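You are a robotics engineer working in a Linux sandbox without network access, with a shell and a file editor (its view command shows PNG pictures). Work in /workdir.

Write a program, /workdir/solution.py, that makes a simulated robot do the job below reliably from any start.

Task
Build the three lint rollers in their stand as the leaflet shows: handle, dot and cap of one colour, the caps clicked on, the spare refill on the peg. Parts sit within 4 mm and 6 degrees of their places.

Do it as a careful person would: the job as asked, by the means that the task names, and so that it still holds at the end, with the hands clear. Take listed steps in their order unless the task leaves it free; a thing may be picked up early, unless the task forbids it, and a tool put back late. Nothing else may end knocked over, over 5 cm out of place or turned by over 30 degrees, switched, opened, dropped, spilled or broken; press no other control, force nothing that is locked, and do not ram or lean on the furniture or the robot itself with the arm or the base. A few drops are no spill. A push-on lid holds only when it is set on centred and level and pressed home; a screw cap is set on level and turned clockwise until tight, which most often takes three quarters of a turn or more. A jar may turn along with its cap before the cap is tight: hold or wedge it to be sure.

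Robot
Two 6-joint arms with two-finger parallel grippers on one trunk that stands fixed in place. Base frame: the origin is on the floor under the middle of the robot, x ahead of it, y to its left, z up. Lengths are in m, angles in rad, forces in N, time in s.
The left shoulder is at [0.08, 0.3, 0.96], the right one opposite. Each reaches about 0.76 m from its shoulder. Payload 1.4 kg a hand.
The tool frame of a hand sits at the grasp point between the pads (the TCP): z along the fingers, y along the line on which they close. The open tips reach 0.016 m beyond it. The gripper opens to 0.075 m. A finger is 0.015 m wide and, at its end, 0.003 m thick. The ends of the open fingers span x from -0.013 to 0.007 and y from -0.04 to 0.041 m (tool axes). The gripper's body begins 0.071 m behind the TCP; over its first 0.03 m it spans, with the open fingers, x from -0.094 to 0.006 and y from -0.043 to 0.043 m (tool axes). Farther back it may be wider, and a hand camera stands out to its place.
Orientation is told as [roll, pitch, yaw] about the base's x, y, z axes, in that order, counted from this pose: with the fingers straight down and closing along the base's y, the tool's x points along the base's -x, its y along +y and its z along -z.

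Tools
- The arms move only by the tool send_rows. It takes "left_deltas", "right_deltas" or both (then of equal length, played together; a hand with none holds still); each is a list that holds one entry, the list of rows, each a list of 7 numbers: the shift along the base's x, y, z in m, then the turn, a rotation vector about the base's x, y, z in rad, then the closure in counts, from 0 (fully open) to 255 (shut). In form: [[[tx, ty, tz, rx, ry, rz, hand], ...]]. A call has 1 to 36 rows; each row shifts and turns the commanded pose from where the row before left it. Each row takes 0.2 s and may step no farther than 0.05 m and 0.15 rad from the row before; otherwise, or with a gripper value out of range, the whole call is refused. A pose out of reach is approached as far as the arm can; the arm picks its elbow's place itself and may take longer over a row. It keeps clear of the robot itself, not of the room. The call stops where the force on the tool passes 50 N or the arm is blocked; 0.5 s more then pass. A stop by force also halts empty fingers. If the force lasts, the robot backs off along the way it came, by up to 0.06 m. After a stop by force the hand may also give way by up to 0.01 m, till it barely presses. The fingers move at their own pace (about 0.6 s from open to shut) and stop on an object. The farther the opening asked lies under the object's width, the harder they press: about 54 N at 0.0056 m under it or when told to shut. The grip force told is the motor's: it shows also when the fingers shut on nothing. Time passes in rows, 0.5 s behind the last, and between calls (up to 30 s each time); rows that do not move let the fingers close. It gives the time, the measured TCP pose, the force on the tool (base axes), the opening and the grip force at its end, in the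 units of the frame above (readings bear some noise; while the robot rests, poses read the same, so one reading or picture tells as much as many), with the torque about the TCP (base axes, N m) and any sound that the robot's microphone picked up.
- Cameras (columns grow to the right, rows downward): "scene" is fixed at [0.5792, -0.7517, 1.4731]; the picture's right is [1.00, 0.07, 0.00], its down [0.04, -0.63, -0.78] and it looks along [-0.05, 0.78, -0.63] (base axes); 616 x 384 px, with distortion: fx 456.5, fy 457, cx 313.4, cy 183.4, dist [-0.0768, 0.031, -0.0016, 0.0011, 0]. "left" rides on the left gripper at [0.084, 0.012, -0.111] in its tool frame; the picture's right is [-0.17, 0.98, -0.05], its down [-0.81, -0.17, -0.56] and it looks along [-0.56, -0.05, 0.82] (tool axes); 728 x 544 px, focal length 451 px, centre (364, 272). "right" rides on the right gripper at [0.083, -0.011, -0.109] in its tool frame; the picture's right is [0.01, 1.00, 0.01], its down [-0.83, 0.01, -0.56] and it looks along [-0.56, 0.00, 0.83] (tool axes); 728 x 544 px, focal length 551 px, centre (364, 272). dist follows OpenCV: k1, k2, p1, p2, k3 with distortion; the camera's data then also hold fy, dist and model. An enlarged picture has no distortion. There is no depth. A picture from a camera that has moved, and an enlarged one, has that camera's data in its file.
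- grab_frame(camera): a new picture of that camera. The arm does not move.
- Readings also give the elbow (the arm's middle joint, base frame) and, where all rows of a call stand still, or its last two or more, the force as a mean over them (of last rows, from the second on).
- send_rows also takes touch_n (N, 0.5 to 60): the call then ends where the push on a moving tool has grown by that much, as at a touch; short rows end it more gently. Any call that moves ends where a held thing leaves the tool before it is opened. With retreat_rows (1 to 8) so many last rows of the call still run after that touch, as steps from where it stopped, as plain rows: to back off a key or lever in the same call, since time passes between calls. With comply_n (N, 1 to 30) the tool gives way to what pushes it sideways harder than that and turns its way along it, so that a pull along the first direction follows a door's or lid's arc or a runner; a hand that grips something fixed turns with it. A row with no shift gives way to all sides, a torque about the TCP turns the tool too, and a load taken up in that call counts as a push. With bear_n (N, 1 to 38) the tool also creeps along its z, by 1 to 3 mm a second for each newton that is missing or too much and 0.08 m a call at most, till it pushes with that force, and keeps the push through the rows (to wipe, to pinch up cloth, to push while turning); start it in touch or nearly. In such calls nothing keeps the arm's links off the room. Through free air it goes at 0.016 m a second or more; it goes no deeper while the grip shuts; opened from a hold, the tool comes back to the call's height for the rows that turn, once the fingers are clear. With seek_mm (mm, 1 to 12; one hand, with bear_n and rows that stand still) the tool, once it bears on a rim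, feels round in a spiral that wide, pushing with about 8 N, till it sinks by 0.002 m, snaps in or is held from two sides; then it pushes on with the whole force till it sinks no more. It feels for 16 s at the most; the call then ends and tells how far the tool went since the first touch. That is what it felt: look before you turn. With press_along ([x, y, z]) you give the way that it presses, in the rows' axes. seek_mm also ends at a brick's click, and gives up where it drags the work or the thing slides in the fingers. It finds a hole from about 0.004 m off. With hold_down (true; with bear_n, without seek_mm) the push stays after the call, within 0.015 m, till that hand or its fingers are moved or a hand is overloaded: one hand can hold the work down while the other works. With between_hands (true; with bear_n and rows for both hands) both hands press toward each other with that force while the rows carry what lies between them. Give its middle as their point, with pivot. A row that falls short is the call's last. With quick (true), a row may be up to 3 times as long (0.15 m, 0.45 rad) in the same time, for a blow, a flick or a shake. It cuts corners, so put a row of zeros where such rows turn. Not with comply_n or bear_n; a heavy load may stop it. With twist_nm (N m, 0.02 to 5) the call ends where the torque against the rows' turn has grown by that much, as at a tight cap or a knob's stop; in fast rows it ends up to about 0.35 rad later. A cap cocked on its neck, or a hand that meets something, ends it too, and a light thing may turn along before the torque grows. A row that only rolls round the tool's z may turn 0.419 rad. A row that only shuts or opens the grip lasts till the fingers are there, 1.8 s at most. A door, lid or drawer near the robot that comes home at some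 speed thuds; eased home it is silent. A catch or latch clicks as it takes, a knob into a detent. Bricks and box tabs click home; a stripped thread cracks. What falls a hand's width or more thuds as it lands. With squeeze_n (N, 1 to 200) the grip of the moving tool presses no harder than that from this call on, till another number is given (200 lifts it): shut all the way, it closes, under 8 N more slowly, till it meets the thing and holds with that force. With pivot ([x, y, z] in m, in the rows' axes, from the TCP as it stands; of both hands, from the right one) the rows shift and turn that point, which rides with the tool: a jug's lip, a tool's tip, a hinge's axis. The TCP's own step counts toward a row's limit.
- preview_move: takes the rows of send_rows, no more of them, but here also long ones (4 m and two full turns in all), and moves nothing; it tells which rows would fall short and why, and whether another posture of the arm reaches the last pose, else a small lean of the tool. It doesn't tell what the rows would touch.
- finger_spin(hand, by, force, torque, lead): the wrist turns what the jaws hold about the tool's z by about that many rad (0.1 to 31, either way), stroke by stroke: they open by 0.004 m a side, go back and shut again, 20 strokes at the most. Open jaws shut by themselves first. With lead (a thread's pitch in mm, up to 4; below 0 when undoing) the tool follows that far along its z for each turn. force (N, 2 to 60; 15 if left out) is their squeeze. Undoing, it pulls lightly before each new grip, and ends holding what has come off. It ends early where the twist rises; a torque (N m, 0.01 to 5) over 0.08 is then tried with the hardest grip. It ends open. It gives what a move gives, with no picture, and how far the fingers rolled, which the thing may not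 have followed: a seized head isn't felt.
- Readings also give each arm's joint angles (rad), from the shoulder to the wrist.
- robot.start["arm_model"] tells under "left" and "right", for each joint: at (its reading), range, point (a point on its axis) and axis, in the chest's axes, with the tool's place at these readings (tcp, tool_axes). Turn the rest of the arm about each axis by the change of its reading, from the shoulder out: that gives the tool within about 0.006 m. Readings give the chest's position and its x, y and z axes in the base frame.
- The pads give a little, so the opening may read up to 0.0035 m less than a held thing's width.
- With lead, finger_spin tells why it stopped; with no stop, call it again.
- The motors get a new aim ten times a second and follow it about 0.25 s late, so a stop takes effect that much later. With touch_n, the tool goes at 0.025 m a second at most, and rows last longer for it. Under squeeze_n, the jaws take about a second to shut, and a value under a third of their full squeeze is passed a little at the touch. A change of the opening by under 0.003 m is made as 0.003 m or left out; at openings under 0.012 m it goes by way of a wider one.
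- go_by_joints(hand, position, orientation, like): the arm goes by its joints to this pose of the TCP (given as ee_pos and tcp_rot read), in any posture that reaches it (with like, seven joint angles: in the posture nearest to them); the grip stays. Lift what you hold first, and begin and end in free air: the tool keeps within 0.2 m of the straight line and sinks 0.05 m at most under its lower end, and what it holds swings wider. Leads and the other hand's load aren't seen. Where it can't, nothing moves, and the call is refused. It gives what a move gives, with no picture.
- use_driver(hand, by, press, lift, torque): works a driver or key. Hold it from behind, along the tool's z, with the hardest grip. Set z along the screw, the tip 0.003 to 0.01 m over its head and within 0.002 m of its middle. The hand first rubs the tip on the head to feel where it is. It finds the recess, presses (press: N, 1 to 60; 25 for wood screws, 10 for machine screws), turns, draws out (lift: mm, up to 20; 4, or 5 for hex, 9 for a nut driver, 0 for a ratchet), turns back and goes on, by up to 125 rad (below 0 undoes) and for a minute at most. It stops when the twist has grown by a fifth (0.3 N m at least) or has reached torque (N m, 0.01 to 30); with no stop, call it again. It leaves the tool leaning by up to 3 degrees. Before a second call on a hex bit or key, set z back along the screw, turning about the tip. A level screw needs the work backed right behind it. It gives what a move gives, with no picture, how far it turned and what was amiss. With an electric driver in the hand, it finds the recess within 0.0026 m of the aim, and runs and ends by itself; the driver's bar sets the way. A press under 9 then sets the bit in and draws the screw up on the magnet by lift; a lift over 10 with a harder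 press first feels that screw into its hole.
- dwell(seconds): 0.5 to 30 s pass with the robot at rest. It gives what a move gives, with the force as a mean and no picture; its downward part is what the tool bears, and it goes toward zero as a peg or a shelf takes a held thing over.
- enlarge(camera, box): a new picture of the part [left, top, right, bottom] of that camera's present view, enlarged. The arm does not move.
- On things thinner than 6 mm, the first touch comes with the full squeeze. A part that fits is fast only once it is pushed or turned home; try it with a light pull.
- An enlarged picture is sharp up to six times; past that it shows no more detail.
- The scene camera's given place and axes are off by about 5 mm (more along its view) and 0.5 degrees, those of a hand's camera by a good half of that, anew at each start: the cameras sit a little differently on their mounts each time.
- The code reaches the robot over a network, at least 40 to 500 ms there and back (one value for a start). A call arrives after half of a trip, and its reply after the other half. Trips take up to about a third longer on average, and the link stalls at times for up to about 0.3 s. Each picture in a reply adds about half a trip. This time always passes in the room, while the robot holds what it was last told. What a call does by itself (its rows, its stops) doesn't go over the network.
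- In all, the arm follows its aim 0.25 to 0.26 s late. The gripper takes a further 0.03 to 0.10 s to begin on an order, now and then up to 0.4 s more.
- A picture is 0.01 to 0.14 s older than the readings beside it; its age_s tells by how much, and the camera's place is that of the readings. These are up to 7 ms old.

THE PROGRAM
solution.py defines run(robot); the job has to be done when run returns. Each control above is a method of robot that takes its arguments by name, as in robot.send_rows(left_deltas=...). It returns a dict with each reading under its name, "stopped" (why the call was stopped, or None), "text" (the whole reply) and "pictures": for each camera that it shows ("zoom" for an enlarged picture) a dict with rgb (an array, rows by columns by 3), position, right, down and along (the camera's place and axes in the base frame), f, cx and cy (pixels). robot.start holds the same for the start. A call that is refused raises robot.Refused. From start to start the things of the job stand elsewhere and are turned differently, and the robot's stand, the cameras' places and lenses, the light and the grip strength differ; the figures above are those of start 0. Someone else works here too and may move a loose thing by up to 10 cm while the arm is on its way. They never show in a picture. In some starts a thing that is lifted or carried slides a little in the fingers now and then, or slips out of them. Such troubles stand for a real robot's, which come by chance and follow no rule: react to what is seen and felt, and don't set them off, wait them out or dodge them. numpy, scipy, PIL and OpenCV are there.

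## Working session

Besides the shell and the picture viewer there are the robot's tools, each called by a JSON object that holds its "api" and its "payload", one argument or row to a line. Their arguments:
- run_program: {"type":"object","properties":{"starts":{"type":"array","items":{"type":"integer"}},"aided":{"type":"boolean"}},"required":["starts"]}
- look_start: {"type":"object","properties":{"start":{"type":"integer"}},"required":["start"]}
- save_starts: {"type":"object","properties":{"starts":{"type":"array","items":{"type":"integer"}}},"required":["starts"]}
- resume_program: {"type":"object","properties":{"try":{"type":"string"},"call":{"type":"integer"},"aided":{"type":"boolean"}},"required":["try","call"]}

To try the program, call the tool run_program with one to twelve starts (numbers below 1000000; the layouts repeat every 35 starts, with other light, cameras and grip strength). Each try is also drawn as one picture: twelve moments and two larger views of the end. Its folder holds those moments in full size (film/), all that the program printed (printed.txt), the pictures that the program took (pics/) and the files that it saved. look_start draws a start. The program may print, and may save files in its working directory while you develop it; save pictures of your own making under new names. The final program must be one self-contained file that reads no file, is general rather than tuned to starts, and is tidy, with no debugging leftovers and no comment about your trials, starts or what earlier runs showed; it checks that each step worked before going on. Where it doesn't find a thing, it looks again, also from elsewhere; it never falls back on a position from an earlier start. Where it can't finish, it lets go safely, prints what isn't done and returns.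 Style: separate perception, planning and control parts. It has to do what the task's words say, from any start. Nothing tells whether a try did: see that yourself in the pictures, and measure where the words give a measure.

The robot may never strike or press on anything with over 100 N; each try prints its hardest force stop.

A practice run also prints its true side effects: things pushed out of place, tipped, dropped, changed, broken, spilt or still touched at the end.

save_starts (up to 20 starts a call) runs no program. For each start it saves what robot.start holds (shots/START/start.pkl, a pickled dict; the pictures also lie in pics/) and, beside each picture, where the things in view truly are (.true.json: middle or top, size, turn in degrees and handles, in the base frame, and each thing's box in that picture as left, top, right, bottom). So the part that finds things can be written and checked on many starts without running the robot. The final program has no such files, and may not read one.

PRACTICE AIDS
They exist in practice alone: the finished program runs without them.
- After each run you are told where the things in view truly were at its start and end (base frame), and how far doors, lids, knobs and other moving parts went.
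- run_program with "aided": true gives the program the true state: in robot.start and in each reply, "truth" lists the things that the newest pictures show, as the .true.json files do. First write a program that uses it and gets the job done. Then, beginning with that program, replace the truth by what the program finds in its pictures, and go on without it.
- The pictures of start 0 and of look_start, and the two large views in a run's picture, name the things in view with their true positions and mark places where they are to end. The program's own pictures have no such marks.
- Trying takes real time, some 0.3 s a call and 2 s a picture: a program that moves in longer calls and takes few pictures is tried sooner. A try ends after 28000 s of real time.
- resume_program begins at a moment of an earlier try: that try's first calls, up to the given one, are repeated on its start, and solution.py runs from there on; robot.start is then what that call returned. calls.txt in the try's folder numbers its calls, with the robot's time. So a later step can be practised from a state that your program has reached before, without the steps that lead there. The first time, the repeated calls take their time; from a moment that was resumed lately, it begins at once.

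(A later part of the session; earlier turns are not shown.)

```bash
cd /workdir; cat dev/src/a_geometry.py dev/src/b_estimate.py
```

```text
"""Builds three lint rollers in their stand and puts the spare refill on the peg.

Geometry    poses, the arms' kinematics and the shapes of the kit and the hand.
Perception  fits the shapes' outlines to the pictures. One Kalman filter holds the places of all parts
            together with the errors of the arms and cameras.
Planning    chooses grips, places to regrip, viewpoints and paths that keep clear of everything.
Control     drives the soft joints to true poses and presses with a given force.
Job         takes the leaflet's steps in their order and checks each of them.
"""
import itertools
from dataclasses import dataclass, field, replace

import cv2
import numpy as np
from scipy.spatial.transform import Rotation

# ======================================================================================================
# Geometry
# ======================================================================================================

MM = 0.001
DEG = np.pi / 180
X, Y, Z = np.eye(3)
FINGERS_DOWN = np.diag([-1.0, 1.0, -1.0])
SIDES = ("left", "right")
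JOINTS = [0, 1, 3, 4, 5, 6]  # the readings list seven joints, of which the third is fixed
FULL_OPENING = 0.075


def length(v):
    return np.linalg.norm(v, axis=-1)


def unit(v):
    v = np.asarray(v, float)
    return v / np.maximum(length(v), 1e-12)[..., None]


def wrapped(angle):
    return (angle + np.pi) % (2 * np.pi) - np.pi


def rotation(vector):
    """Rotation matrices of rotation vectors."""
    vector = np.asarray(vector, float)
    angle = length(vector)[..., None, None]
    cross = np.cross(np.eye(3), unit(vector)[..., None, :])
    return np.eye(3) + np.sin(angle) * cross + (1 - np.cos(angle)) * cross @ cross


def pose(position=(0, 0, 0), axes=np.eye(3)):
    position = np.asarray(position, float)
    result = np.zeros(np.broadcast_shapes(position.shape[:-1], axes.shape[:-2]) + (4, 4))
    result[..., :3, :3], result[..., :3, 3], result[..., 3, 3] = axes, position, 1
    return result


def invert(T):
    axes = np.swapaxes(T[..., :3, :3], -1, -2)
    return pose(-(axes @ T[..., :3, 3:])[..., 0], axes)


def transform(T, points):
    return points @ np.swapaxes(T[..., :3, :3], -1, -2) + T[..., None, :3, 3]


def local(T, point):
    return (point - T[:3, 3]) @ T[:3, :3]


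def shifted(T, shift):
    return pose(T[..., :3, 3] + shift, T[..., :3, :3])


def nudged(T, twist):
    """T shifted by twist[:3] and turned about its own origin by twist[3:]."""
    return pose(T[:3, 3] + twist[..., :3], rotation(twist[..., 3:]) @ T[:3, :3])


def twist_between(a, b):
    return np.r_[b[:3, 3] - a[:3, 3], Rotation.from_matrix(b[:3, :3] @ a[:3, :3].T).as_rotvec()]


def aligned(T, axis):
    """T turned the shortest way so that its z lies along the axis."""
    normal = np.cross(T[:3, 2], axis) + 1e-9 * T[:3, 0]
    return nudged(T, np.r_[0, 0, 0, unit(normal) * np.arctan2(length(normal), T[:3, 2] @ axis)])


def angle_between(a, b):
    return np.arccos(np.clip(np.sum(unit(a) * unit(b), axis=-1), -1, 1))


def hand_axes(heading, pitch):
    """Tool axes with the fingers along the heading, pitched below the horizon, closing level."""
    turn = rotation(np.multiply.outer(heading, Z))
    return turn @ rotation(np.multiply.outer(np.subtract(pitch, np.pi / 2), Y)) @ FINGERS_DOWN


END_OVER_END = pose(axes=rotation(np.pi * X))


class Kinematics:
    """One arm as its motors tell it. Joint vectors and poses may be stacked."""

    def __init__(self, start, side):
        model = start["arm_model"][side]
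        chest = pose(start["chest position"], np.array(start["chest axes"]).T)
        self.zero = np.array(model["at"])[JOINTS]
        self.low, self.high = np.array(model["range"])[JOINTS].T
        self.points = transform(chest, np.array(model["point"])[JOINTS])
        self.axes = unit(np.array(model["axis"])[JOINTS] @ chest[:3, :3].T)
        self.tool = chest @ pose(model["tcp"], Rotation.from_matrix(np.array(model["tool_axes"]).T).as_matrix())
        self.wrist = self.points[5] + self.axes[5] * ((self.points[4] - self.points[5]) @ self.axes[5])
        ahead = np.cross(self.axes[1], Z)
        self.heading = np.arctan2(ahead[1], ahead[0])
        in_plane = [complex((p - self.points[0]) @ ahead, p[2]) for p in (*self.points[1:4], self.wrist)]
        self.shoulder, self.bones = in_plane[0], np.diff(in_plane)
        self.straight = self.zero[2] + np.angle(self.bones[1] / self.bones[0])

    def links(self, q):
        """How each link has moved from the model's posture."""
        turns = rotation((q - self.zero)[..., None] * self.axes)
        steps = pose(self.points - (turns @ self.points[..., None])[..., 0], turns)
        return list(itertools.accumulate(np.moveaxis(steps, -3, 0), np.matmul))

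    def forward(self, q):
        return self.links(q)[5] @ self.tool

    def inverse(self, T):
        """Joint angles with the elbow up; NaN where the pose is out of reach."""
        wrist = T[..., :3, :3] @ local(self.tool, self.wrist) + T[..., :3, 3]
        ahead = unit((wrist - self.points[0]) * [1, 1, 0])
        hand = np.exp(1j * np.arctan2(T[..., 2, 2], np.sum(T[..., :3, 2] * ahead, axis=-1)))
        upper, fore, last = abs(self.bones)
        span = np.sum((wrist - self.points[0]) * ahead, axis=-1) + 1j * wrist[..., 2] - last * hand - self.shoulder
        cosine = (upper ** 2 + abs(span) ** 2 - fore ** 2) / (2 * upper * abs(span))
        elbow = upper * np.exp(1j * (np.angle(span) + np.arccos(np.clip(cosine, -1, 1))))
        pitch = [-np.angle(now / before) for now, before in zip((elbow, span - elbow, hand), self.bones)]
        swing = np.arctan2(ahead[..., 1], ahead[..., 0]) - self.heading
        carried = rotation(swing[..., None] * Z) @ rotation(pitch[2][..., None] * self.axes[1])
        rest = np.swapaxes(carried, -1, -2) @ T[..., :3, :3] @ self.tool[:3, :3].T
        yaw_axis, roll_axis = self.axes[4:]
        across = np.cross(yaw_axis, roll_axis)
        yaw = np.arctan2(rest @ roll_axis @ across, rest @ roll_axis @ roll_axis)
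        roll = np.arctan2(rest @ across @ yaw_axis, rest @ yaw_axis @ yaw_axis)
        q = self.zero + np.stack([swing * self.axes[0, 2], pitch[0], pitch[1] - pitch[0], pitch[2] - pitch[1],
                                  yaw, roll], axis=-1)
        middle = (self.low + self.high) / 2
        return np.where((abs(cosine) < 1)[..., None], middle + wrapped(q - middle), np.nan)

    def hinges(self, q):
        """The links' motions, and a point on each joint's axis with its direction."""
        links = np.stack(self.links(q), axis=-3)
        pivots = transform(links, self.points[:, None])[..., 0, :]
        return links, pivots, (links[..., :3, :3] @ self.axes[..., None])[..., 0]

    def jacobian(self, q, point):
        """Twist of a point on the hand for a unit turn of each joint."""
        _, pivots, axes = self.hinges(q)
        return np.r_[np.cross(axes, point - pivots).T, axes.T]

    def gravity(self, q):
        """Rough torques of the arm's own weight on its joints."""
        links, pivots, axes = self.hinges(q)
        p = self.points
        centres = np.array([p[0], (p[1] + p[2]) / 2, (p[2] + p[3]) / 2, p[4], p[5], (p[5] + self.tool[:3, 3]) / 2])
        weights = 9.81 * np.triu(np.tile([0, 1.5, 1.0, 0.47, 0.4, 0.7], (6, 1)))
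        levers = weights @ transform(links, centres[:, None])[..., 0, :] - weights.sum(axis=1)[:, None] * pivots
        return np.cross(levers, axes)[..., 2]


class Lathe:
    """A surface turned about z. Its profile (radius, height in mm) runs with the material on its left."""

    def __init__(self, profile, creases=(), at=(0, 0, 0)):
        self.profile = np.array(profile) * MM
        self.creases = creases  # corners of the profile that show as a line when both their sides are seen
        self.at = np.array(at) * MM
        steps = np.diff(self.profile, axis=0)
        self.lengths = length(steps)
        self.normals = unit(steps[:, ::-1] * [1, -1])

    def contour(self, eye, spacing):
        """Points, tangents and outward normals of the lines that are seen from the eye."""
        eye = eye - self.at
        away = max(np.hypot(*eye[:2]), 1e-6)
        rows = []  # radius, height, angle from the eye's side, normal (radial, axial), whether it runs round
        for (start, end), normal, size in zip(itertools.pairwise(self.profile), self.normals, self.lengths):
            count = int(size / spacing + 0.3)
            cosine = (start[0] - normal[1] * (eye[2] - start[1]) / normal[0]) / away if normal[0] > 0.3 else 1
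            if abs(cosine) < 1:
                for k, sign in itertools.product(range(count), (1, -1)):
                    rows.append([[*(start + (end - start) * (k + 0.5) / count), sign * np.arccos(cosine), *normal, 0]])
        for corner, (before, after) in enumerate(itertools.pairwise(self.normals), 1):
            radius, height = self.profile[corner]
            angles = np.linspace(0, 2 * np.pi, max(8, int(2 * np.pi * radius / spacing)), endpoint=False)
            facing = [n[0] * (away * np.cos(angles) - radius) + n[1] * (eye[2] - height) > 0 for n in (before, after)]
            convex = before[0] * after[1] > before[1] * after[0]
            keep = (facing[0] != facing[1]) & convex | facing[0] & facing[1] & (corner in self.creases)
            ring = np.tile([radius, height, 0, *unit(before + after), 1], (keep.sum(), 1))
            ring[:, 2] = angles[keep]
            rows.append(ring)
        radius, height, angle, radial, axial, runs_round = np.concatenate(rows).T[..., None]
        angle = angle + np.arctan2(eye[1], eye[0])
        out = np.cos(angle) * X + np.sin(angle) * Y
        tangents = np.where(runs_round, np.cross(Z, out), radial * Z - axial * out)
        return self.at + radius * out + height * Z, tangents, radial * out + axial * Z

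    def hides(self, eye, points):
        """Whether the surface lies between the eye and each point."""
        rays, eye = points - eye, eye - self.at
        (r0, z0), (r1, z1) = self.profile[:-1].T, self.profile[1:].T
        rise = np.where(z1 == z0, 1e-5, z1 - z0)
        slope = (r1 - r0) / rise
        radius, growth = r0 + slope * (eye[2] - z0), slope * rays[:, 2:]
        a = np.sum(rays[:, :2] ** 2, axis=1)[:, None] - growth ** 2
        b = (rays[:, :2] @ eye[:2])[:, None] - radius * growth
        square = b * b - a * (eye[:2] @ eye[:2] - radius ** 2)
        t = (np.multiply.outer([1, -1], np.sqrt(abs(square))) - b) / a
        along = (eye[2] + t * rays[:, 2:] - z0) / rise
        return ((square > 0) & (t > 0) & (t < 1) & (along >= 0) & (along <= 1)).any(axis=(0, 2))


class Plate:
    """A plate with rounded edges that lies on z = 0 (sizes in mm)."""

    def __init__(self, size, rounding):
        self.half, self.rounding = np.array(size) * MM / 2, rounding * MM
        self.centre = self.half * Z

    def contour(self, eye, spacing):
        rows = [np.zeros((0, 3, 3))]
        for side, face in itertools.product((X, -X, Y, -Y), (Z, -Z)):
            tangent = np.cross(side, face)
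            middle = self.centre + (side + face) * (self.half - self.rounding)
            normal = unit(np.cross(tangent, eye - middle))
            if (normal @ side) * (normal @ face) > 0:
                normal *= np.sign(normal @ side)
                reach = abs(tangent) @ self.half - 2 * self.rounding
                rows.append([[middle + self.rounding * normal + k * tangent, tangent, normal]
                             for k in np.arange(-reach, reach, 2 * spacing)])
        return np.swapaxes(np.concatenate(rows), 0, 1)

    def hides(self, eye, points):
        normals = np.r_[np.eye(3), -np.eye(3)]
        return crosses_solid(normals, normals @ self.centre + np.tile(self.half - self.rounding / 2, 2), eye, points)


def crosses_solid(normals, offsets, eye, points):
    """Whether the sight lines from the eye to the points pass through a convex solid."""
    slopes = (points - eye) @ normals.T + 1e-12
    t = (offsets - normals @ eye) / slopes
    return np.where(slopes < 0, t, 0).max(axis=1).clip(0) < np.where(slopes > 0, t, 1).min(axis=1).clip(None, 1)


@dataclass
class Shape:
    """A kind of part at its nominal size; the kit's common scale is measured at run time."""
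    surfaces: list
    hull: np.ndarray  # upright cylinders that contain it: x, y, bottom, top, radius

    def __post_init__(self):
        self.hull = np.array(self.hull) * MM
        self.top, self.radius = self.hull[:, 3].max(), self.hull[:, 4].max()
        self.reach = np.max(length(self.hull[:, :2]) + np.hypot(self.top, self.hull[:, 4]))


SOCKETS = np.array([(4.8, 101.0, 0), (4.8, 33.67, 0), (4.8, -33.67, 0)])
DOTS = SOCKETS + (-31.7, 0, 11.2)
PEG = np.array((4.8, -101.0, 0))
PLATE_TOP, SOCKET_TOP, PEG_TOP = 11.2, 40.0, 53.5
PLATE = Plate((80.5, 269, PLATE_TOP), 2)
FLANGE_TOP = -3.8  # above the handle's middle
CAP_DEPTH = 7.0  # how far the rod goes into the cap
BOARD = MM * np.array([(-178, -360), (120, 360)])  # its corners, from where the stand is set out on it
BOARD_THICKNESS = 5.8 * MM

SHAPES = {
    "handle": Shape(
        [Lathe([(0, -100), (7.5, -100), (9.5, -98), (9.5, -70), (10.4, -66), (11.7, -47), (10.8, -29), (8.9, -15),
                (9.3, -7.6), (21, -7.6), (22.2, -6.1), (22.2, FLANGE_TOP), (3.65, FLANGE_TOP), (3.65, 97),
                (1.8, 100), (0, 100)])],
        [(0, 0, -100, -7.6, 11.5), (0, 0, -7.6, FLANGE_TOP, 22.3), (0, 0, FLANGE_TOP, 100, 3.7)]),
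    "drum": Shape(
        [Lathe([(4.1, 0), (4.1, -46), (5.8, -48), (15.5, -48), (17.4, -45.5), (17.4, 45.5), (15.5, 48), (5.8, 48),
                (4.1, 46), (4.1, 0)], creases=(2, 7))],
        [(0, 0, -48, 48, 17.4)]),
    "refill": Shape(
        [Lathe([(18.4, 0), (18.4, -48), (22.6, -48), (22.6, 48), (18.4, 48), (18.4, 0)], creases=(1, 4))],
        [(0, 0, -48, 48, 22.6)]),
    "cap": Shape(
        [Lathe([(0, -7.7), (21, -7.7), (21, -5), (12, -4.5), (12, 6.6), (10.6, 7.8), (0, 7.8)])],
        [(0, 0, -7.7, -4.7, 21), (0, 0, -4.7, 7.7, 12)]),
    "stand": Shape(
        [PLATE]
        + [Lathe([(0, PLATE_TOP), (14.7, PLATE_TOP), (14.7, SOCKET_TOP), (11.7, SOCKET_TOP), (9.7, SOCKET_TOP - 1.4),
                  (9.7, PLATE_TOP)], creases=(2, 4), at=socket) for socket in SOCKETS]
        + [Lathe([(0, 0), (7.55, 0), (7.55, 0.3), (0, 0.3)], at=dot) for dot in DOTS]
        + [Lathe([(0, PLATE_TOP), (16.9, PLATE_TOP), (16.9, 47), (13.5, PEG_TOP), (0, PEG_TOP)], at=PEG)],
        [(x, y, 0, SOCKET_TOP, 14.7) for x, y, _ in SOCKETS] + [(*PEG[:2], 0, PEG_TOP, 17)]),
}


def finger_balls():
    """Balls (x, y, z, radius) that fill a finger, in tool axes with y counted from its pad."""
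    rows = [(14, -5, 2), (9.5, -8, 2), (4.5, -11, 2.5), (-1, -15, 2.8), (-7.5, -19, 3.5), (-15, -23, 5),
            (-25, -28, 7), (-37, -37, 10), (-54, -66, 14)]
    balls = [(x, radius, z, radius) for z, back, radius in rows
             for x in np.linspace(6.5 - radius, back, 2 + int((6.5 - radius - back) / (2.6 * radius)))]
    return np.array(balls + [(-84, 14, -64, 12)]) * MM


FINGER_BALLS = finger_balls()
PALM_BALLS = MM * np.array([(x, y, -80, 19) for x in (-7, -32, -57, -81) for y in (-31, -10, 10, 31)]
                           + [(-44, 0, z, 33) for z in (-112, -135, -158, -180)] + [(-78, 0, -105, 22)])
THROAT_BALLS = MM * np.array([(x, 0, z, 10) for x in (-4, -21, -38) for z in (-40, -56)])  # between the fingers
CAMERA_BALLS = MM * np.array(list(itertools.product((-7, 7), (-7, 7), (-20, -6), [9.5])))  # in the camera's axes


def jaw_balls(opening):
    finger = FINGER_BALLS + [0, opening / 2, 0, 0]
    return np.r_[finger, finger * [1, -1, 1, 1]]


def hand_balls(opening, camera):
    """Balls that fill the hand and its camera, in tool axes."""
    housing = move_balls(camera, CAMERA_BALLS)
    middle = housing.mean(axis=0)
    bracket = np.linspace([-0.012, 0, *middle[2:]], middle, 7, endpoint=False)
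    return np.r_[jaw_balls(opening), PALM_BALLS, bracket, housing]


def arm_balls(kinematics):
    """For some links, the balls that fill them in the model's posture."""
    shoulder, elbow, pitch_joint = kinematics.points[1:4]
    above = unit(np.cross(pitch_joint - elbow, kinematics.axes[1]))
    motor = kinematics.wrist + 0.058 * unit(kinematics.points[4] - kinematics.wrist)
    return {1: np.linspace([*shoulder, 0.05], [*elbow, 0.05], 5)[2:],
            2: np.linspace([*(elbow + 0.055 * above), 0.045], [*pitch_joint, 0.047], 6),
            3: np.array([[*motor, 0.05]])}


def move_balls(T, balls):
    centres = transform(T, balls[..., :3])
    return np.concatenate([centres, np.broadcast_to(balls[..., 3:], centres.shape[:-1] + (1,))], axis=-1)


def hand_hides(eye, points, opening, margin):
    """Whether the fingers or the palm lie between the eye and the points (all in tool axes)."""
    palm = np.r_[np.eye(3), -np.eye(3)], np.array([0.008, 0.045, -0.062, 0.095, 0.045, 0.1]) + margin
    hidden = crosses_solid(*palm, eye, points)
    normals = np.array([X, Z, -Z, (-0.76, 0, 0.65), -Y, (0, 0.955, 0.297)])
    offsets = np.array([0.006, 0.016, 0.071, 0.0145, -opening / 2, 0.955 * opening / 2 + 0.0076]) + margin
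    for mirror in (1, -1):
        hidden |= crosses_solid(normals * [1, mirror, 1], offsets, eye, points)
    return hidden
# ======================================================================================================
# Perception: what is known about the arms and the parts
# ======================================================================================================

def spread(shift, turn):
    """Standard deviations of a twist, given in mm and degrees."""
    return np.r_[np.broadcast_to(shift, 3) * MM, np.broadcast_to(turn, 3) * DEG]


def twist_at(point, origin):
    """The matrix that tells a twist about the origin as a twist about the point."""
    matrix = np.eye(6)
    matrix[:3, 3:] = np.cross(np.eye(3), origin - point)
    return matrix


def camera_pose(picture):
    axes = np.array([picture["right"], picture["down"], picture["along"]]).T
    return pose(picture["position"], Rotation.from_matrix(axes).as_matrix())


class Arm:
    """An arm's readings and the errors that lie between them and its true pose."""
    MOUNT, OFFSET, SAG, BASE, PLAY = (slice(6 * k, 6 * k + 6) for k in range(5))
    PLAY_SPREAD = DEG * np.array([0.12, 0.06, 0.06, 0.08, 0.12, 0.1])
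    SPREAD = np.r_[spread(3, 0.3), DEG * np.array([0.7, 0.7, 0.7, 3, 3, 3]),
                   DEG * np.array([0.001, 0.04, 0.06, 0.2, 0.3, 0.3]), spread((6, 4, 2), (0.3, 0.4, 0.2)), PLAY_SPREAD]

    def __init__(self, start, side, slots):
        self.side, self.slots = side, slots
        self.kinematics = Kinematics(start, side)
        self.links = arm_balls(self.kinematics)
        self.errors = np.zeros(len(self.SPREAD))
        self.errors[self.SAG] = DEG * np.array([0, 0.045, 0.045, 0.3, 0.4, 0.3])
        self.errors[self.BASE] = spread((0, 0, -2.5), (0, -1, 0))
        self.shunned = []  # postures in which the present step has failed
        self.read(start)
        self.bracket = invert(self.kinematics.forward(self.joints)) @ camera_pose(start["pictures"][side])

    def read(self, reply):
        """Takes the joint angles, refined by the tool's pose, which is told more finely."""
        q = np.array(reply[f"{self.side}_joint angles"])[JOINTS]
        told = pose(reply[f"{self.side}_ee_pos"],
                    Rotation.from_euler("xyz", reply[f"{self.side}_tcp_rot"]).as_matrix() @ FINGERS_DOWN)
        jacobian = self.kinematics.jacobian(q, told[:3, 3])
        gap = twist_between(self.kinematics.forward(q), told)
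        self.joints = q + jacobian.T @ np.linalg.solve(jacobian @ jacobian.T + np.diag([1e-4] * 3 + [0.1] * 3), gap)
        self.opening = reply[f"{self.side}_gripper_width"]

    @property
    def mount(self):
        """The camera's pose in tool axes."""
        return nudged(self.bracket, self.errors[self.MOUNT])

    @property
    def base(self):
        foot = pose(self.kinematics.points[0])
        return nudged(foot, self.errors[self.BASE]) @ invert(foot)

    def bend(self, q):
        """True less read joint angles."""
        return self.errors[self.OFFSET] + self.errors[self.SAG] * self.kinematics.gravity(q) + self.errors[self.PLAY]

    def tool(self, q=None):
        """The tool's true pose at these readings, or now."""
        q = self.joints if q is None else q
        return self.base @ self.kinematics.forward(q + self.bend(q))

    def solve(self, tool):
        """The readings at which the tool truly has this pose; NaN where it is out of reach."""
        q = self.kinematics.inverse(invert(self.base) @ tool)
        return q - self.bend(q - self.errors[self.OFFSET])

    def balls(self, q, hand):
        """Balls that fill the arm at these readings, with those of its hand, which are given in tool axes."""
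        links = [self.base @ link for link in self.kinematics.links(q + self.bend(q))]
        balls = [move_balls(links[index], balls) for index, balls in self.links.items()]
        return np.concatenate(balls + [move_balls(links[5] @ self.kinematics.tool, hand)], axis=-2)

    def sensitivity(self, point):
        """Twist of a point on the hand for a unit change of each error."""
        joints = self.kinematics.jacobian(self.joints + self.bend(self.joints), local(self.base, point))
        return np.hstack([np.zeros((6, 6)), joints, joints * self.kinematics.gravity(self.joints),
                          twist_at(point, self.kinematics.points[0]), joints])


@dataclass(eq=False)
class Body:
    kind: str
    pose: np.ndarray  # in the frame of its carrier, if it has one
    slots: np.ndarray
    tints: list = field(default_factory=list)  # as it was seen in each picture
    carrier: object = None  # the arm that holds it or the body that it sits on
    misses: int = 0  # pictures in a row that should have shown it and did not

    @property
    def shape(self):
        return SHAPES[self.kind]


class World:
    """A Kalman filter over the kit's scale, the errors of cameras and arms, and the poses of all bodies."""

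    def __init__(self, start):
        self.covariance = np.zeros((0, 0))
        self.scale, self.scale_slot = 1.0, self.allot([0.03])[0]
        self.scene_error, self.scene_slots = np.zeros(6), self.allot(spread(7, 0.5))
        self.scene_camera = camera_pose(start["pictures"]["scene"])
        self.arms = {side: Arm(start, side, self.allot(Arm.SPREAD)) for side in SIDES}
        self.bodies = []
        self.stand = None
        self.board = None  # its frame
        self.searching = True  # parts may stand anywhere on the table

    def allot(self, deviations):
        self.covariance = np.pad(self.covariance, (0, len(deviations)))
        slots = np.arange(len(self.covariance))[-len(deviations):]
        self.loosen(slots, deviations)
        return slots

    def loosen(self, slots, deviations):
        self.covariance[slots, slots] += np.square(deviations)

    def restate(self, slots, matrix):
        """Replaces these entries of the state by a linear map of the whole state."""
        self.covariance[slots] = matrix @ self.covariance
        self.covariance[:, slots] = self.covariance @ matrix.T

    def add(self, kind, place, deviations):
        self.bodies.append(Body(kind, place, self.allot(deviations)))
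        return self.bodies[-1]

    def put(self, body, place, deviations, carrier=None):
        """Forgets where the body was and takes it to be at this place, in its carrier's frame."""
        body.pose, body.carrier, body.misses = place, carrier, 0
        self.restate(body.slots, np.zeros((6, len(self.covariance))))
        self.loosen(body.slots, deviations)

    def hand_to(self, body, carrier):
        """From now on the body moves with this carrier, or with none."""
        place = self.place(body)
        frame, matrix = self.place(carrier), self.sensitivity(body, place[:3, 3])
        matrix -= self.sensitivity(carrier, place[:3, 3])
        self.restate(body.slots, np.kron(np.eye(2), frame[:3, :3].T) @ matrix)
        body.pose, body.carrier = invert(frame) @ place, carrier

    def centre_in_hand(self, body):
        """Shutting fingers bring a part's axis into the plane midway between them."""
        self.loosen(body.slots, spread((1, 4, 1), 3))
        axis, middle = body.pose[:3, 2], body.pose[:3, 3]
        lever = -(middle @ axis) * axis
        matrix = np.zeros((2, len(self.covariance)))
        matrix[:, body.slots] = [[*Y, *np.cross(lever, Y)], [0, 0, 0, *np.cross(axis, Y)]]
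        self.assume(matrix, -np.array([(middle + lever)[1], axis[1]]), [0.6 * MM, 1 * DEG])

    def read(self, reply):
        """Takes new readings. The play of a joint that has moved is no longer known."""
        for arm in self.arms.values():
            before = arm.joints
            arm.read(reply)
            moved = abs(arm.joints - before)
            kept = np.exp(-np.maximum(moved + moved.max() / 3 - 0.001, 0) / 0.02)
            arm.errors[Arm.PLAY] *= kept
            slots = arm.slots[Arm.PLAY]
            self.restate(slots, kept[:, None] * np.eye(len(self.covariance))[slots])
            self.loosen(slots, np.sqrt(1 - kept ** 2) * Arm.PLAY_SPREAD)

    def other(self, arm):
        return next(other for other in self.arms.values() if other is not arm)

    def present(self, kind=None):
        return [body for body in self.bodies if kind in (None, body.kind)]

    def carried(self, carrier, kind=None):
        return [body for body in self.present(kind) if body.carrier is carrier]

    def place(self, thing):
        """The pose of a body or of an arm's tool in the base frame."""
        if isinstance(thing, Body):
            return self.place(thing.carrier) @ thing.pose
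        return thing.tool() if thing else np.eye(4)

    def on_stand(self, point):
        """Where a point of the stand (mm at nominal size) is."""
        return transform(self.stand.pose, np.atleast_2d(point) * MM * self.scale)[0]

    def support_height(self, points):
        """The height of the table, the board or the stand's plate under these points."""
        on_board, on_stand = (local(frame, points)[..., :2] / self.scale for frame in (self.board, self.stand.pose))
        over_board = np.all((on_board > BOARD[0]) & (on_board < BOARD[1]), axis=-1)
        over_plate = np.all(abs(on_stand) < PLATE.half[:2], axis=-1)
        return self.stand.pose[2, 3] + np.where(over_plate, PLATE_TOP * MM, -BOARD_THICKNESS * ~over_board)

    def camera(self, name):
        if name == "scene":
            return nudged(self.scene_camera, self.scene_error)
        return self.arms[name].tool() @ self.arms[name].mount

    def sensitivity(self, thing, point):
        """Twist of a point on a body, hand or camera for a unit change of each entry of the state."""
        matrix = np.zeros((6, len(self.covariance)))
        if isinstance(thing, Arm):
            matrix[:, thing.slots] = thing.sensitivity(point)
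        elif thing is not None:
            if isinstance(thing, Body):
                carrier, slots, place = thing.carrier, thing.slots, self.place(thing)
            else:
                carrier, place = self.arms.get(thing), self.camera(thing)
                slots = carrier.slots[Arm.MOUNT] if carrier else self.scene_slots
            matrix = self.sensitivity(carrier, point)
            matrix[:, slots] = twist_at(point, place[:3, 3]) @ np.kron(np.eye(2), self.place(carrier)[:3, :3])
        return matrix

    def doubt(self, a, b, point):
        """Covariance of the twist of one thing against another at a point."""
        matrix = self.sensitivity(a, point) - self.sensitivity(b, point)
        return matrix @ self.covariance @ matrix.T

    def update(self, matrix, information, pull):
        """Takes in a measurement with the log likelihood  pull z - z information z / 2  of  z = matrix state."""
        shared = self.covariance @ matrix.T
        gain = shared @ np.linalg.inv(np.eye(len(pull)) + information @ matrix @ shared)
        self.covariance -= gain @ information @ shared.T
        self.covariance = (self.covariance + self.covariance.T) / 2
        change = gain @ pull
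        self.scale += change[self.scale_slot]
        self.scene_error += change[self.scene_slots]
        for arm in self.arms.values():
            arm.errors += change[arm.slots]
        for body in self.bodies:
            body.pose = nudged(body.pose, change[body.slots])

    def assume(self, matrix, values, deviations):
        """Takes in that  matrix state = values."""
        information = np.diag(np.broadcast_to(deviations, len(values)) ** -2.0)
        self.update(matrix, information, information @ values)
```

```bash
cd /workdir; cat dev/src/c_vision.py
```

```text
# ======================================================================================================
# Perception: pictures
# ======================================================================================================

def sample(image, pixels):
    return cv2.remap(image, pixels.astype(np.float32), None, cv2.INTER_LINEAR, borderMode=cv2.BORDER_CONSTANT)


class Picture:
    """An undistorted picture, with the camera's and the arms' places when it was taken."""

    def __init__(self, world, camera, data):
        self.camera, self.rgb = camera, np.asarray(data["rgb"], np.uint8)
        self.focal, self.centre = data["f"], np.array([data["cx"], data["cy"]]) - 0.5
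        if data.get("dist") is not None:
            lens, ideal = (np.array([[self.focal, 0, self.centre[0]], [0, focal, self.centre[1]], [0, 0, 1]])
                           for focal in (data.get("fy", self.focal), self.focal))
            self.rgb = cv2.undistort(self.rgb, lens, np.array(data["dist"]), None, ideal)
        self.size = np.array(self.rgb.shape[1::-1])
        self.logs = np.log(cv2.GaussianBlur(self.rgb.astype(np.float32), (0, 0), 0.7) + 25)
        self.fields = {}
        self.locate(world)

    def locate(self, world):
        self.pose = world.camera(self.camera)
        self.eye = self.pose[:3, 3]
        self.hands = [(arm.tool(), arm.opening) for arm in world.arms.values()]
        self.balls = np.concatenate([arm.balls(arm.joints, hand_balls(0, arm.bracket)[2 * len(FINGER_BALLS):])
                                     for side, arm in world.arms.items() if side != self.camera])

    def project(self, points):
        """Pixels, depths, and whether each point is in the picture."""
        seen = local(self.pose, points)
        depth = np.maximum(seen[..., 2], 1e-3)
        pixels = self.focal * seen[..., :2] / depth[..., None] + self.centre
        return pixels, depth, (depth > 0.03) & np.all((pixels > 4) & (pixels < self.size - 5), axis=-1)

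    def rays(self, pixels):
        return np.c_[(pixels - self.centre) / self.focal, np.ones(len(pixels))] @ self.pose[:3, :3].T

    def robot_hides(self, points):
        rays, centres = points - self.eye, self.balls[:, :3] - self.eye
        along = (unit(rays) @ centres.T).clip(0, length(rays)[:, None])
        hidden = (length(centres - along[..., None] * unit(rays)[:, None]) < self.balls[:, 3] + 0.003).any(axis=1)
        for tool, opening in self.hands:
            hidden |= hand_hides(local(tool, self.eye), local(tool, points), opening, 0.002)
        return hidden

    def edge_match(self, pixels, normals, level):
        """From 1 for a clear edge across each normal to -1 for one along it, with 2 ** level pixels of blur."""
        if level not in self.fields:
            image = self.logs - 0.6 * self.logs.mean(axis=2, keepdims=True)
            for _ in range(level):
                image = cv2.pyrDown(image)
            gx, gy = cv2.Scharr(image, -1, 1, 0) / 32, cv2.Scharr(image, -1, 0, 1) / 32
            xx, yy, xy = ((a * b).sum(axis=2) for a, b in ((gx, gx), (gy, gy), (gx, gy)))
            self.fields[level] = np.dstack([xx - yy, 2 * xy]) / (xx + yy + 0.018 ** 2)[..., None]
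        found, (nx, ny) = sample(self.fields[level], pixels / 2 ** level), np.moveaxis(normals, -1, 0)
        return found[..., 0] * (nx * nx - ny * ny) + found[..., 1] * 2 * nx * ny

    def nearest_edges(self, pixels, normals, reach):
        """Offset and contrast of the likeliest edge along each normal."""
        steps = np.arange(-np.ceil(reach) - 2, np.ceil(reach) + 2.1, 0.5)
        line = pixels[:, None] + steps[:, None] * normals[:, None]
        colours = np.mean([np.exp(sample(self.logs, line + k * normals[:, None, ::-1] * [-1, 1]))
                           for k in (-1.5, 0, 1.5)], axis=0)
        change = colours[:, 2:] - colours[:, :-2]
        change = length(change - 0.5 * change.mean(axis=2, keepdims=True))
        before, middle, after = change[:, :-2], change[:, 1:-1], change[:, 2:]
        contrast = np.where((middle >= before) & (middle > after), middle / colours[:, 2:-2].mean(axis=2), 0)
        offsets = steps[2:-2] + (0.25 * (before - after) / np.minimum(before - 2 * middle + after, -1e-6)).clip(-1, 1)
        best = np.arange(len(pixels)), (contrast / (contrast + 0.06) * np.exp(-(offsets / reach) ** 2)).argmax(axis=1)
        return offsets[best], contrast[best]


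class Outline:
    """The lines that a shape at some place makes in a picture.

    They move with eight numbers: the shape's twist, a change of its scale and a swelling in pixels.
    """

    def __init__(self, picture, shape, place, scale, screens=None, spacing=5):
        eye = local(place, picture.eye) / scale
        step = max(0.0015, spacing * length(eye) / picture.focal)
        points, tangents, normals = np.concatenate([surface.contour(eye, step) for surface in shape.surfaces], axis=1)
        keep = ~np.any([surface.hides(eye, points + 2e-4 * normals) for surface in shape.surfaces], axis=0)
        levers, tangents, normals = (vectors[keep] @ place[:3, :3].T for vectors in (points * scale, tangents, normals))
        pixels, depths, keep = picture.project(place[:3, 3] + levers)
        if screens is None:
            keep[:] = True
        else:
            points = place[:3, 3] + levers + 5e-4 * normals
            keep &= ~picture.robot_hides(points)
            for other, frame in screens:
                for surface in other.surfaces:
                    keep &= ~surface.hides(local(frame, picture.eye) / scale, local(frame, points) / scale)
        self.share = keep.mean()
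        self.levers, self.pixels = levers[keep], pixels[keep]
        axes = picture.pose[:3, :3].T
        flow = (picture.focal * axes[:2] - (self.pixels - picture.centre)[..., None] * axes[2]) / depths[keep, None, None]
        across = unit(np.einsum("nij,nj->ni", flow, tangents[keep]))[:, ::-1] * [1, -1]
        self.normals = across * np.where(np.einsum("ni,nij,nj->n", across, flow, normals[keep]) < 0, -1, 1)[:, None]
        self.is_rim = abs(np.sum(normals[keep] * unit(picture.eye - place[:3, 3] - self.levers), axis=1)) < 0.2
        self.motion = np.dstack([flow, np.cross(self.levers[:, None], flow),
                                 np.einsum("nij,nj->ni", flow, self.levers / scale), self.normals])
        self.slopes = np.einsum("ni,nij->nj", self.normals, self.motion)

    def __len__(self):
        return len(self.pixels)


@dataclass
class Sighting:
    """A fitted outline as a measurement of its eight numbers (see World.update)."""
    information: np.ndarray
    pull: np.ndarray
    quality: float  # the part of the outline that lies on edges
    share: float  # the part of the outline that is in view
    colour: np.ndarray

    def posterior(self, covariance):
        covariance = np.linalg.solve(np.eye(8) + covariance @ self.information, covariance)
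        return covariance @ self.pull, covariance

    def blurred(self, noise):
        factor = np.linalg.inv(np.eye(8) + self.information @ noise)
        return replace(self, information=factor @ self.information, pull=factor @ self.pull)

    def evidence(self, covariance):
        return (self.pull @ self.posterior(covariance)[0]
                - np.linalg.slogdet(np.eye(8) + covariance @ self.information)[1]) / 2


def coarse_fit(picture, outline, covariance):
    """The likeliest move of the outline, by random search from blurred to sharp edges."""
    random, pick = np.random.default_rng(0), slice(None, None, 1 + len(outline) // 90)
    pixels, normals, motion = outline.pixels[pick], outline.normals[pick], outline.motion[pick]
    metric, precision = outline.slopes.T @ outline.slopes / len(outline), np.linalg.inv(covariance)
    top = int(np.clip(np.log2(np.sqrt(np.trace(metric @ covariance))) - 0.5, 1, 3))
    moves, proposal = np.zeros((1, 8)), 1.5 * covariance
    for level in [top, *range(top, 0, -1), 1, 0]:
        steps = random.normal(size=(1500 if len(moves) == 1 else 400, 8)) @ np.linalg.cholesky(proposal).T
        moves = np.r_[moves, np.resize(moves, steps.shape) + steps * random.uniform(0.2, 1, (len(steps), 1))]
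        match = picture.edge_match(pixels + np.tensordot(moves, motion, (1, 2)), normals, level).mean(axis=1)
        moves = moves[np.argsort(0.004 * np.sum(moves @ precision * moves, axis=1) - match)[:20]]
        proposal = np.linalg.inv(3 * precision + metric / (0.5 * 2 ** level) ** 2)
    return moves[0]


MODEL_NOISE = np.diag(np.r_[spread(0.2, 0.15), 0.004, 0.4] ** 2)
FEWEST_POINTS = 14


def fine_fit(picture, shape, place, scale, covariance, screens, move):
    """Draws the outline, moved by so much, onto the nearest edges."""
    for reach in (4, 2.5, 1.5):
        outline = Outline(picture, shape, nudged(place, move[:6]), scale + move[6], screens)
        if len(outline) < FEWEST_POINTS:
            return None
        pixels = outline.pixels + move[7] * outline.normals
        offsets, contrast = picture.nearest_edges(pixels, outline.normals, reach)
        match = picture.edge_match((pixels + offsets[:, None] * outline.normals)[None], outline.normals, 0)[0]
        targets = offsets + outline.slopes @ move
        for tolerance in reach * np.array([0.7, 0.5, 0.35, 0.35]):
            near = 1 / (1 + ((targets - outline.slopes @ move) / tolerance) ** 2) ** 2
            weights = near * (match > 0) * contrast ** 2 / (contrast ** 2 + 0.04 ** 2) / 0.5 ** 2
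            information, pull = outline.slopes.T * weights @ outline.slopes, outline.slopes.T * weights @ targets
            move = np.linalg.solve(np.linalg.inv(covariance) + information, pull)
    quality = np.mean((abs(targets - outline.slopes @ move) < 1) & (match > 0.15))
    inner = (pixels - 2.2 * outline.normals)[outline.is_rim if outline.is_rim.sum() > 5 else slice(None)]
    colour = np.median(sample(picture.rgb, inner[None])[0], axis=0)
    return Sighting(information, pull, quality, outline.share, colour).blurred(MODEL_NOISE)


def fit(picture, shape, place, scale, covariance, screens):
    """Fits the shape at this place or, failing that, near it. None if too little of it would be in view."""
    covariance = covariance + MODEL_NOISE
    outline = Outline(picture, shape, place, scale, screens)
    if len(outline) < FEWEST_POINTS or outline.share < 0.15:
        return None
    sightings = [fine_fit(picture, shape, place, scale, covariance, screens, np.zeros(8))]
    if not sightings[0] or sightings[0].quality < 0.9:
        sightings.append(fine_fit(picture, shape, place, scale, covariance, screens,
                                  coarse_fit(picture, outline, covariance)))
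    return max(filter(None, sightings), key=lambda found: found.quality + 0.04 * (found is sightings[0]), default=None)


def screens_for(world, picture, place, shape, without=None):
    """The shapes and places of the bodies that may hide some of this one."""
    screens, towards = [], place[:3, 3] - picture.eye
    for body in world.present():
        frame = world.place(body)
        other = frame[:3, 3] - picture.eye
        span = 1.2 * (shape.reach / length(towards) + body.shape.reach / length(other))
        if body is not without and angle_between(towards, other) < span:
            screens.append((body.shape, frame))
    return screens


def tint_of(colours):
    """The colour without its brightness."""
    logs = np.log(np.asarray(colours, np.float32) + 25)
    return logs - logs.mean(axis=-1, keepdims=True)


def may_be(kind, colours):
    """Whether a part of this kind can have these colours, under any light."""
    strength, brightness = length(tint_of(colours)), np.mean(colours, axis=-1)
    if kind in ("handle", "cap"):
        return (strength > 0.14) | (brightness < 90)
    return (strength < 0.32) & (brightness > 50 if kind == "refill" else brightness < 140)


def slack_of(body):
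    """How far a body may have shifted unnoticed."""
    if body.kind == "stand":
        return spread((3, 3, 0.3), (0.1, 0.1, 1))
    return spread(4, 5) if isinstance(body.carrier, Arm) else spread(2, 2)


def is_in_view(world, picture, body):
    """False for a body that is outside the picture, and for a drum that is inside its refill."""
    if body.kind == "drum" and isinstance(body.carrier, Body) and world.carried(body.carrier, "refill"):
        return False
    pixel, depth, _ = picture.project(world.place(body)[:3, 3])
    return np.all(abs(pixel - picture.size / 2) < picture.size / 2 + picture.focal * body.shape.reach / depth)


def observe_body(world, picture, body):
    """Corrects the world by the body's outline in the picture. Tells whether it was seen."""
    place = world.place(body)
    matrix = np.zeros((8, len(world.covariance)))
    matrix[:6] = world.sensitivity(body, place[:3, 3]) - world.sensitivity(picture.camera, place[:3, 3])
    matrix[6, world.scale_slot] = 1
    unmoved, slack = matrix @ world.covariance @ matrix.T, matrix[:, body.slots] * slack_of(body)
    moved = unmoved + slack @ slack.T
    screens = screens_for(world, picture, place, body.shape, body)
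    sighting = fit(picture, body.shape, place, world.scale, moved, screens)
    if sighting is None:
        return False
    is_near = body is world.stand or isinstance(body.carrier, Arm) and body.carrier.side == picture.camera
    is_plain = sighting.share > (0.3 if is_near else 0.52)
    if sighting.quality < (0.6 if may_be(body.kind, sighting.colour) else 0.8):
        body.misses += is_plain
        return False
    if sighting.evidence(moved) > sighting.evidence(unmoved) + 2:
        if not is_plain or sighting.quality < 0.72:
            return False
        world.loosen(body.slots, slack_of(body))
    world.update(matrix, sighting.information, sighting.pull)
    picture.locate(world)
    body.misses = 0
    body.tints.append(tint_of(sighting.colour))
    return True


def observe(world, picture):
    """Corrects the world by all that the picture shows, and returns the bodies that were seen."""
    bodies = [body for kind in ("stand", "handle", "refill", "drum", "cap") for body in world.present(kind)]
    return [body for body in bodies if is_in_view(world, picture, body) and observe_body(world, picture, body)]


def coloured_spots(picture):
    """Pixel and largest width of each small, strongly coloured oval."""
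    spots = []
    strength = length(picture.logs - picture.logs.mean(axis=2, keepdims=True))
    for threshold in (0.6, 0.45, 0.33, 0.24, 0.17):
        for contour in cv2.findContours(np.uint8(strength > threshold), cv2.RETR_LIST, cv2.CHAIN_APPROX_NONE)[0]:
            area = -cv2.contourArea(contour, oriented=True)
            if 30 < area < 3000:
                centre, widths, _ = cv2.fitEllipse(contour)
                is_new = all(length(np.subtract(centre, spot[:2])) > 5 for spot in spots)
                if is_new and area > 0.9 * np.pi / 4 * widths[0] * widths[1] and min(widths) > 0.3 * max(widths):
                    spots.append((*centre, max(widths)))
    return np.reshape(spots, (-1, 3))


def find_stand(world, picture):
    """The stand's pose as this picture alone tells it, from three evenly spaced dots in a row."""
    spots = coloured_spots(picture)
    rays = picture.rays(spots[:, :2])
    depths = 1 / np.maximum(-rays[:, 2], 0.1)
    points, widths = rays * depths[:, None], spots[:, 2] / picture.focal * depths
    best, shape, dots = (0.65, None), SHAPES["stand"], DOTS * MM * world.scale
    for first, last in itertools.permutations(range(len(spots)), 2):
        row, middle = points[first] - points[last], (points[first] + points[last]) / 2
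        size = length(dots[0] - dots[2]) / length(row)
        between = length(points - middle).argmin()
        if size * length(points[between] - middle) < 0.005 and np.all(abs(size * widths[[first, between, last]] - 0.015) < 0.004):
            place = pose(picture.eye + size * middle, np.c_[np.cross(unit(row), Z), unit(row), Z]) @ pose(-dots[1])
            sighting = fit(picture, shape, place, world.scale, np.diag(np.r_[spread(3, 4), 0.01, 0] ** 2), [])
            if sighting and sighting.quality > best[0]:
                best = sighting.quality, place
    return best[1]


def sight_stand(world, picture):
    """Brings the estimate near enough to the stand in this picture for its outline to be fitted."""
    place = find_stand(world, picture)
    if place is None:
        return False
    if world.stand is None:
        world.stand, world.board = world.add("stand", place, spread(60, (0.05, 0.05, 10))), place
    elif world.stand.misses and not world.searching:
        world.stand.pose = pose([*place[:2, 3], world.stand.pose[2, 3]], place[:3, :3])
        world.loosen(world.stand.slots, spread((20, 20, 0), (0, 0, 5)))
    for dot in DOTS[::2]:
        found, expected = transform(place, dot[None] * MM * world.scale)[0], world.on_stand(dot)
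        across = aligned(picture.pose, unit(found - picture.eye))[:3, :2].T
        matrix = (world.sensitivity(world.stand, expected) - world.sensitivity(picture.camera, expected))[:3]
        found = transform(world.camera(picture.camera) @ invert(picture.pose), found[None])[0]
        world.assume(across @ matrix, across @ (found - expected), 0.003)
    picture.locate(world)
    return True


def resting_ways(world, kind, fallen):
    """The axes and the height of the middle with which a part rests as it was set out, or when it has fallen."""
    shape = SHAPES[kind]
    if kind == "handle":
        yaws, tilt, height = (range(0, 360, 6), 82, 22.8 * MM) if fallen else (range(-15, 16, 5), 90, 24.5 * MM)
    elif not fallen:
        yaws, tilt, height = [0], 0, shape.top
    else:
        yaws, tilt, height = ([0], 180, shape.top) if kind == "cap" else (range(0, 180, 10), 90, shape.radius)
    return [world.board[:3, :3] @ rotation(yaw * DEG * Z) @ rotation(tilt * DEG * Y) for yaw in yaws], height * world.scale


def candidates(world, pictures, kind, fallen):
    """Places on the table where the part's outline best meets edges in all the pictures."""
    shape, (ways, height) = SHAPES[kind], resting_ways(world, kind, fallen)
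    step = 0.004 if len(ways) == 1 else 0.006
    cells = np.mgrid[-0.042:0.042:step, -0.042:0.042:step, 0:1].reshape(3, -1).T
    scored = []
    for tile in np.mgrid[-0.22:0.3:0.084, -0.52:0.5:0.084, 0:1].reshape(3, -1).T:
        centres = transform(world.board, tile + cells)
        centres[:, 2] = world.support_height(centres) + height
        views, votes = [], 0
        for picture in pictures:
            pixels, _, shown = picture.project(centres)
            if shown.any():
                shown &= ~picture.robot_hides(centres)
                views.append((picture, shown))
                votes += shown * (may_be(kind, sample(picture.rgb, pixels[None])[0]) - 0.3)
        chosen = np.flatnonzero(votes > 0)
        for axes in ways if len(chosen) else ():
            total, weight = np.zeros(len(chosen)), 1.5
            for picture, shown in views:
                if shown[chosen].any():
                    outline = Outline(picture, shape, pose(centres[chosen].mean(axis=0), axes), world.scale, spacing=8)
                    pixels, _, inside = picture.project(centres[chosen, None] + outline.levers)
                    total += shown[chosen] * (inside * picture.edge_match(pixels, outline.normals, 2)).mean(axis=1)
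                    weight += shown[chosen] * inside.mean(axis=1)
            scored += [(score, centre, axes) for score, centre in zip(total / weight, centres[chosen]) if score > 0.1]
    places = []
    for _, centre, axes in sorted(scored, key=lambda entry: -entry[0])[:3000]:
        if len(places) < 16 and all(length(place[:3, 3] - centre) > 0.018 for place in places):
            places.append(pose(centre, axes))
    return places


def confirm(world, pictures, kind, place):
    """Fits a candidate to all the pictures. Gives its place and tints, or None if they do not show such a part."""
    shape, camera_doubt = SHAPES[kind], np.diag(np.r_[spread(1.2, 0.3), 0.005, 0] ** 2)
    screens = {picture: screens_for(world, picture, place, shape) for picture in pictures}
    shares = {picture: Outline(picture, shape, place, world.scale, screens[picture]).share for picture in pictures}
    covariance, votes, tints = np.diag(np.r_[spread((5, 5, 3), 6), 0, 0] ** 2), 0, []
    for picture in sorted(pictures, key=shares.get, reverse=True)[:7]:
        sighting = fit(picture, shape, place, world.scale, covariance + camera_doubt, screens[picture])
        if sighting and sighting.quality > 0.7 and may_be(kind, sighting.colour):
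            move, covariance = sighting.blurred(camera_doubt).posterior(covariance)
            place, votes = nudged(place, move[:6]), votes + sighting.share
            tints.append(tint_of(sighting.colour))
        elif sighting:
            votes -= sighting.share * (0.7 if sighting.quality < 0.55 else 0.2)
        if votes < -1.5:
            break
    return (place, tints) if votes > 1.2 else None


def is_taken(world, kind, place):
    """Whether a known body is in the way of a part at this place."""
    axis = transform(place, np.outer(np.linspace(-0.7, 0.7, 9) * SHAPES[kind].top, Z))
    for body in world.present():
        points = local(world.place(body), axis)[:, None] / world.scale
        x, y, bottom, top, radius = body.shape.hull.T
        near = np.hypot(points[..., 0] - x, points[..., 1] - y) < radius + SHAPES[kind].hull[:, 4].min() / 2
        if (near & (points[..., 2] > bottom) & (points[..., 2] < top)).any():
            return True
    return False


KIT = {"refill": 4, "drum": 3, "handle": 3, "cap": 3}


def missing_kinds(world):
    return [kind for kind, count in KIT.items() if len(world.present(kind)) < count]


def find_parts(world, pictures):
    """Adds the missing parts that the pictures show."""
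    for fallen in (False, True):
        pending = [(kind, place) for kind in missing_kinds(world) for place in candidates(world, pictures, kind, fallen)]
        for kind, place in 2 * pending:  # a part may pass only when it is known what hides some of it
            if kind in missing_kinds(world) and not is_taken(world, kind, place):
                found = confirm(world, pictures, kind, place)
                if found and not is_taken(world, kind, found[0]):
                    world.add(kind, found[0], spread(1.5, 1)).tints = found[1]


def dot_tints(world, picture):
    """The tints of those of the stand's dots that the picture shows."""
    dots = np.array([world.on_stand(dot) for dot in DOTS])
    pixels, _, shown = picture.project(dots)
    tints = tint_of(sample(picture.rgb, pixels[None])[0])
    return {dot: tints[dot] for dot in np.flatnonzero(shown & ~picture.robot_hides(dots))}


def parts_by_dot(world, kind, dots):
    """Shares out the known parts of a kind among the dots, given by their tints, so that the colours agree best."""
    parts = world.present(kind)
    misfit = [[length(np.mean(part.tints, axis=0) - np.mean(dot, axis=0)) ** 2 for dot in dots] for part in parts]
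    order = min(itertools.permutations(range(len(dots)), len(parts)),
                key=lambda order: sum(row[dot] for row, dot in zip(misfit, order)))
    return dict(zip(order, parts))
```

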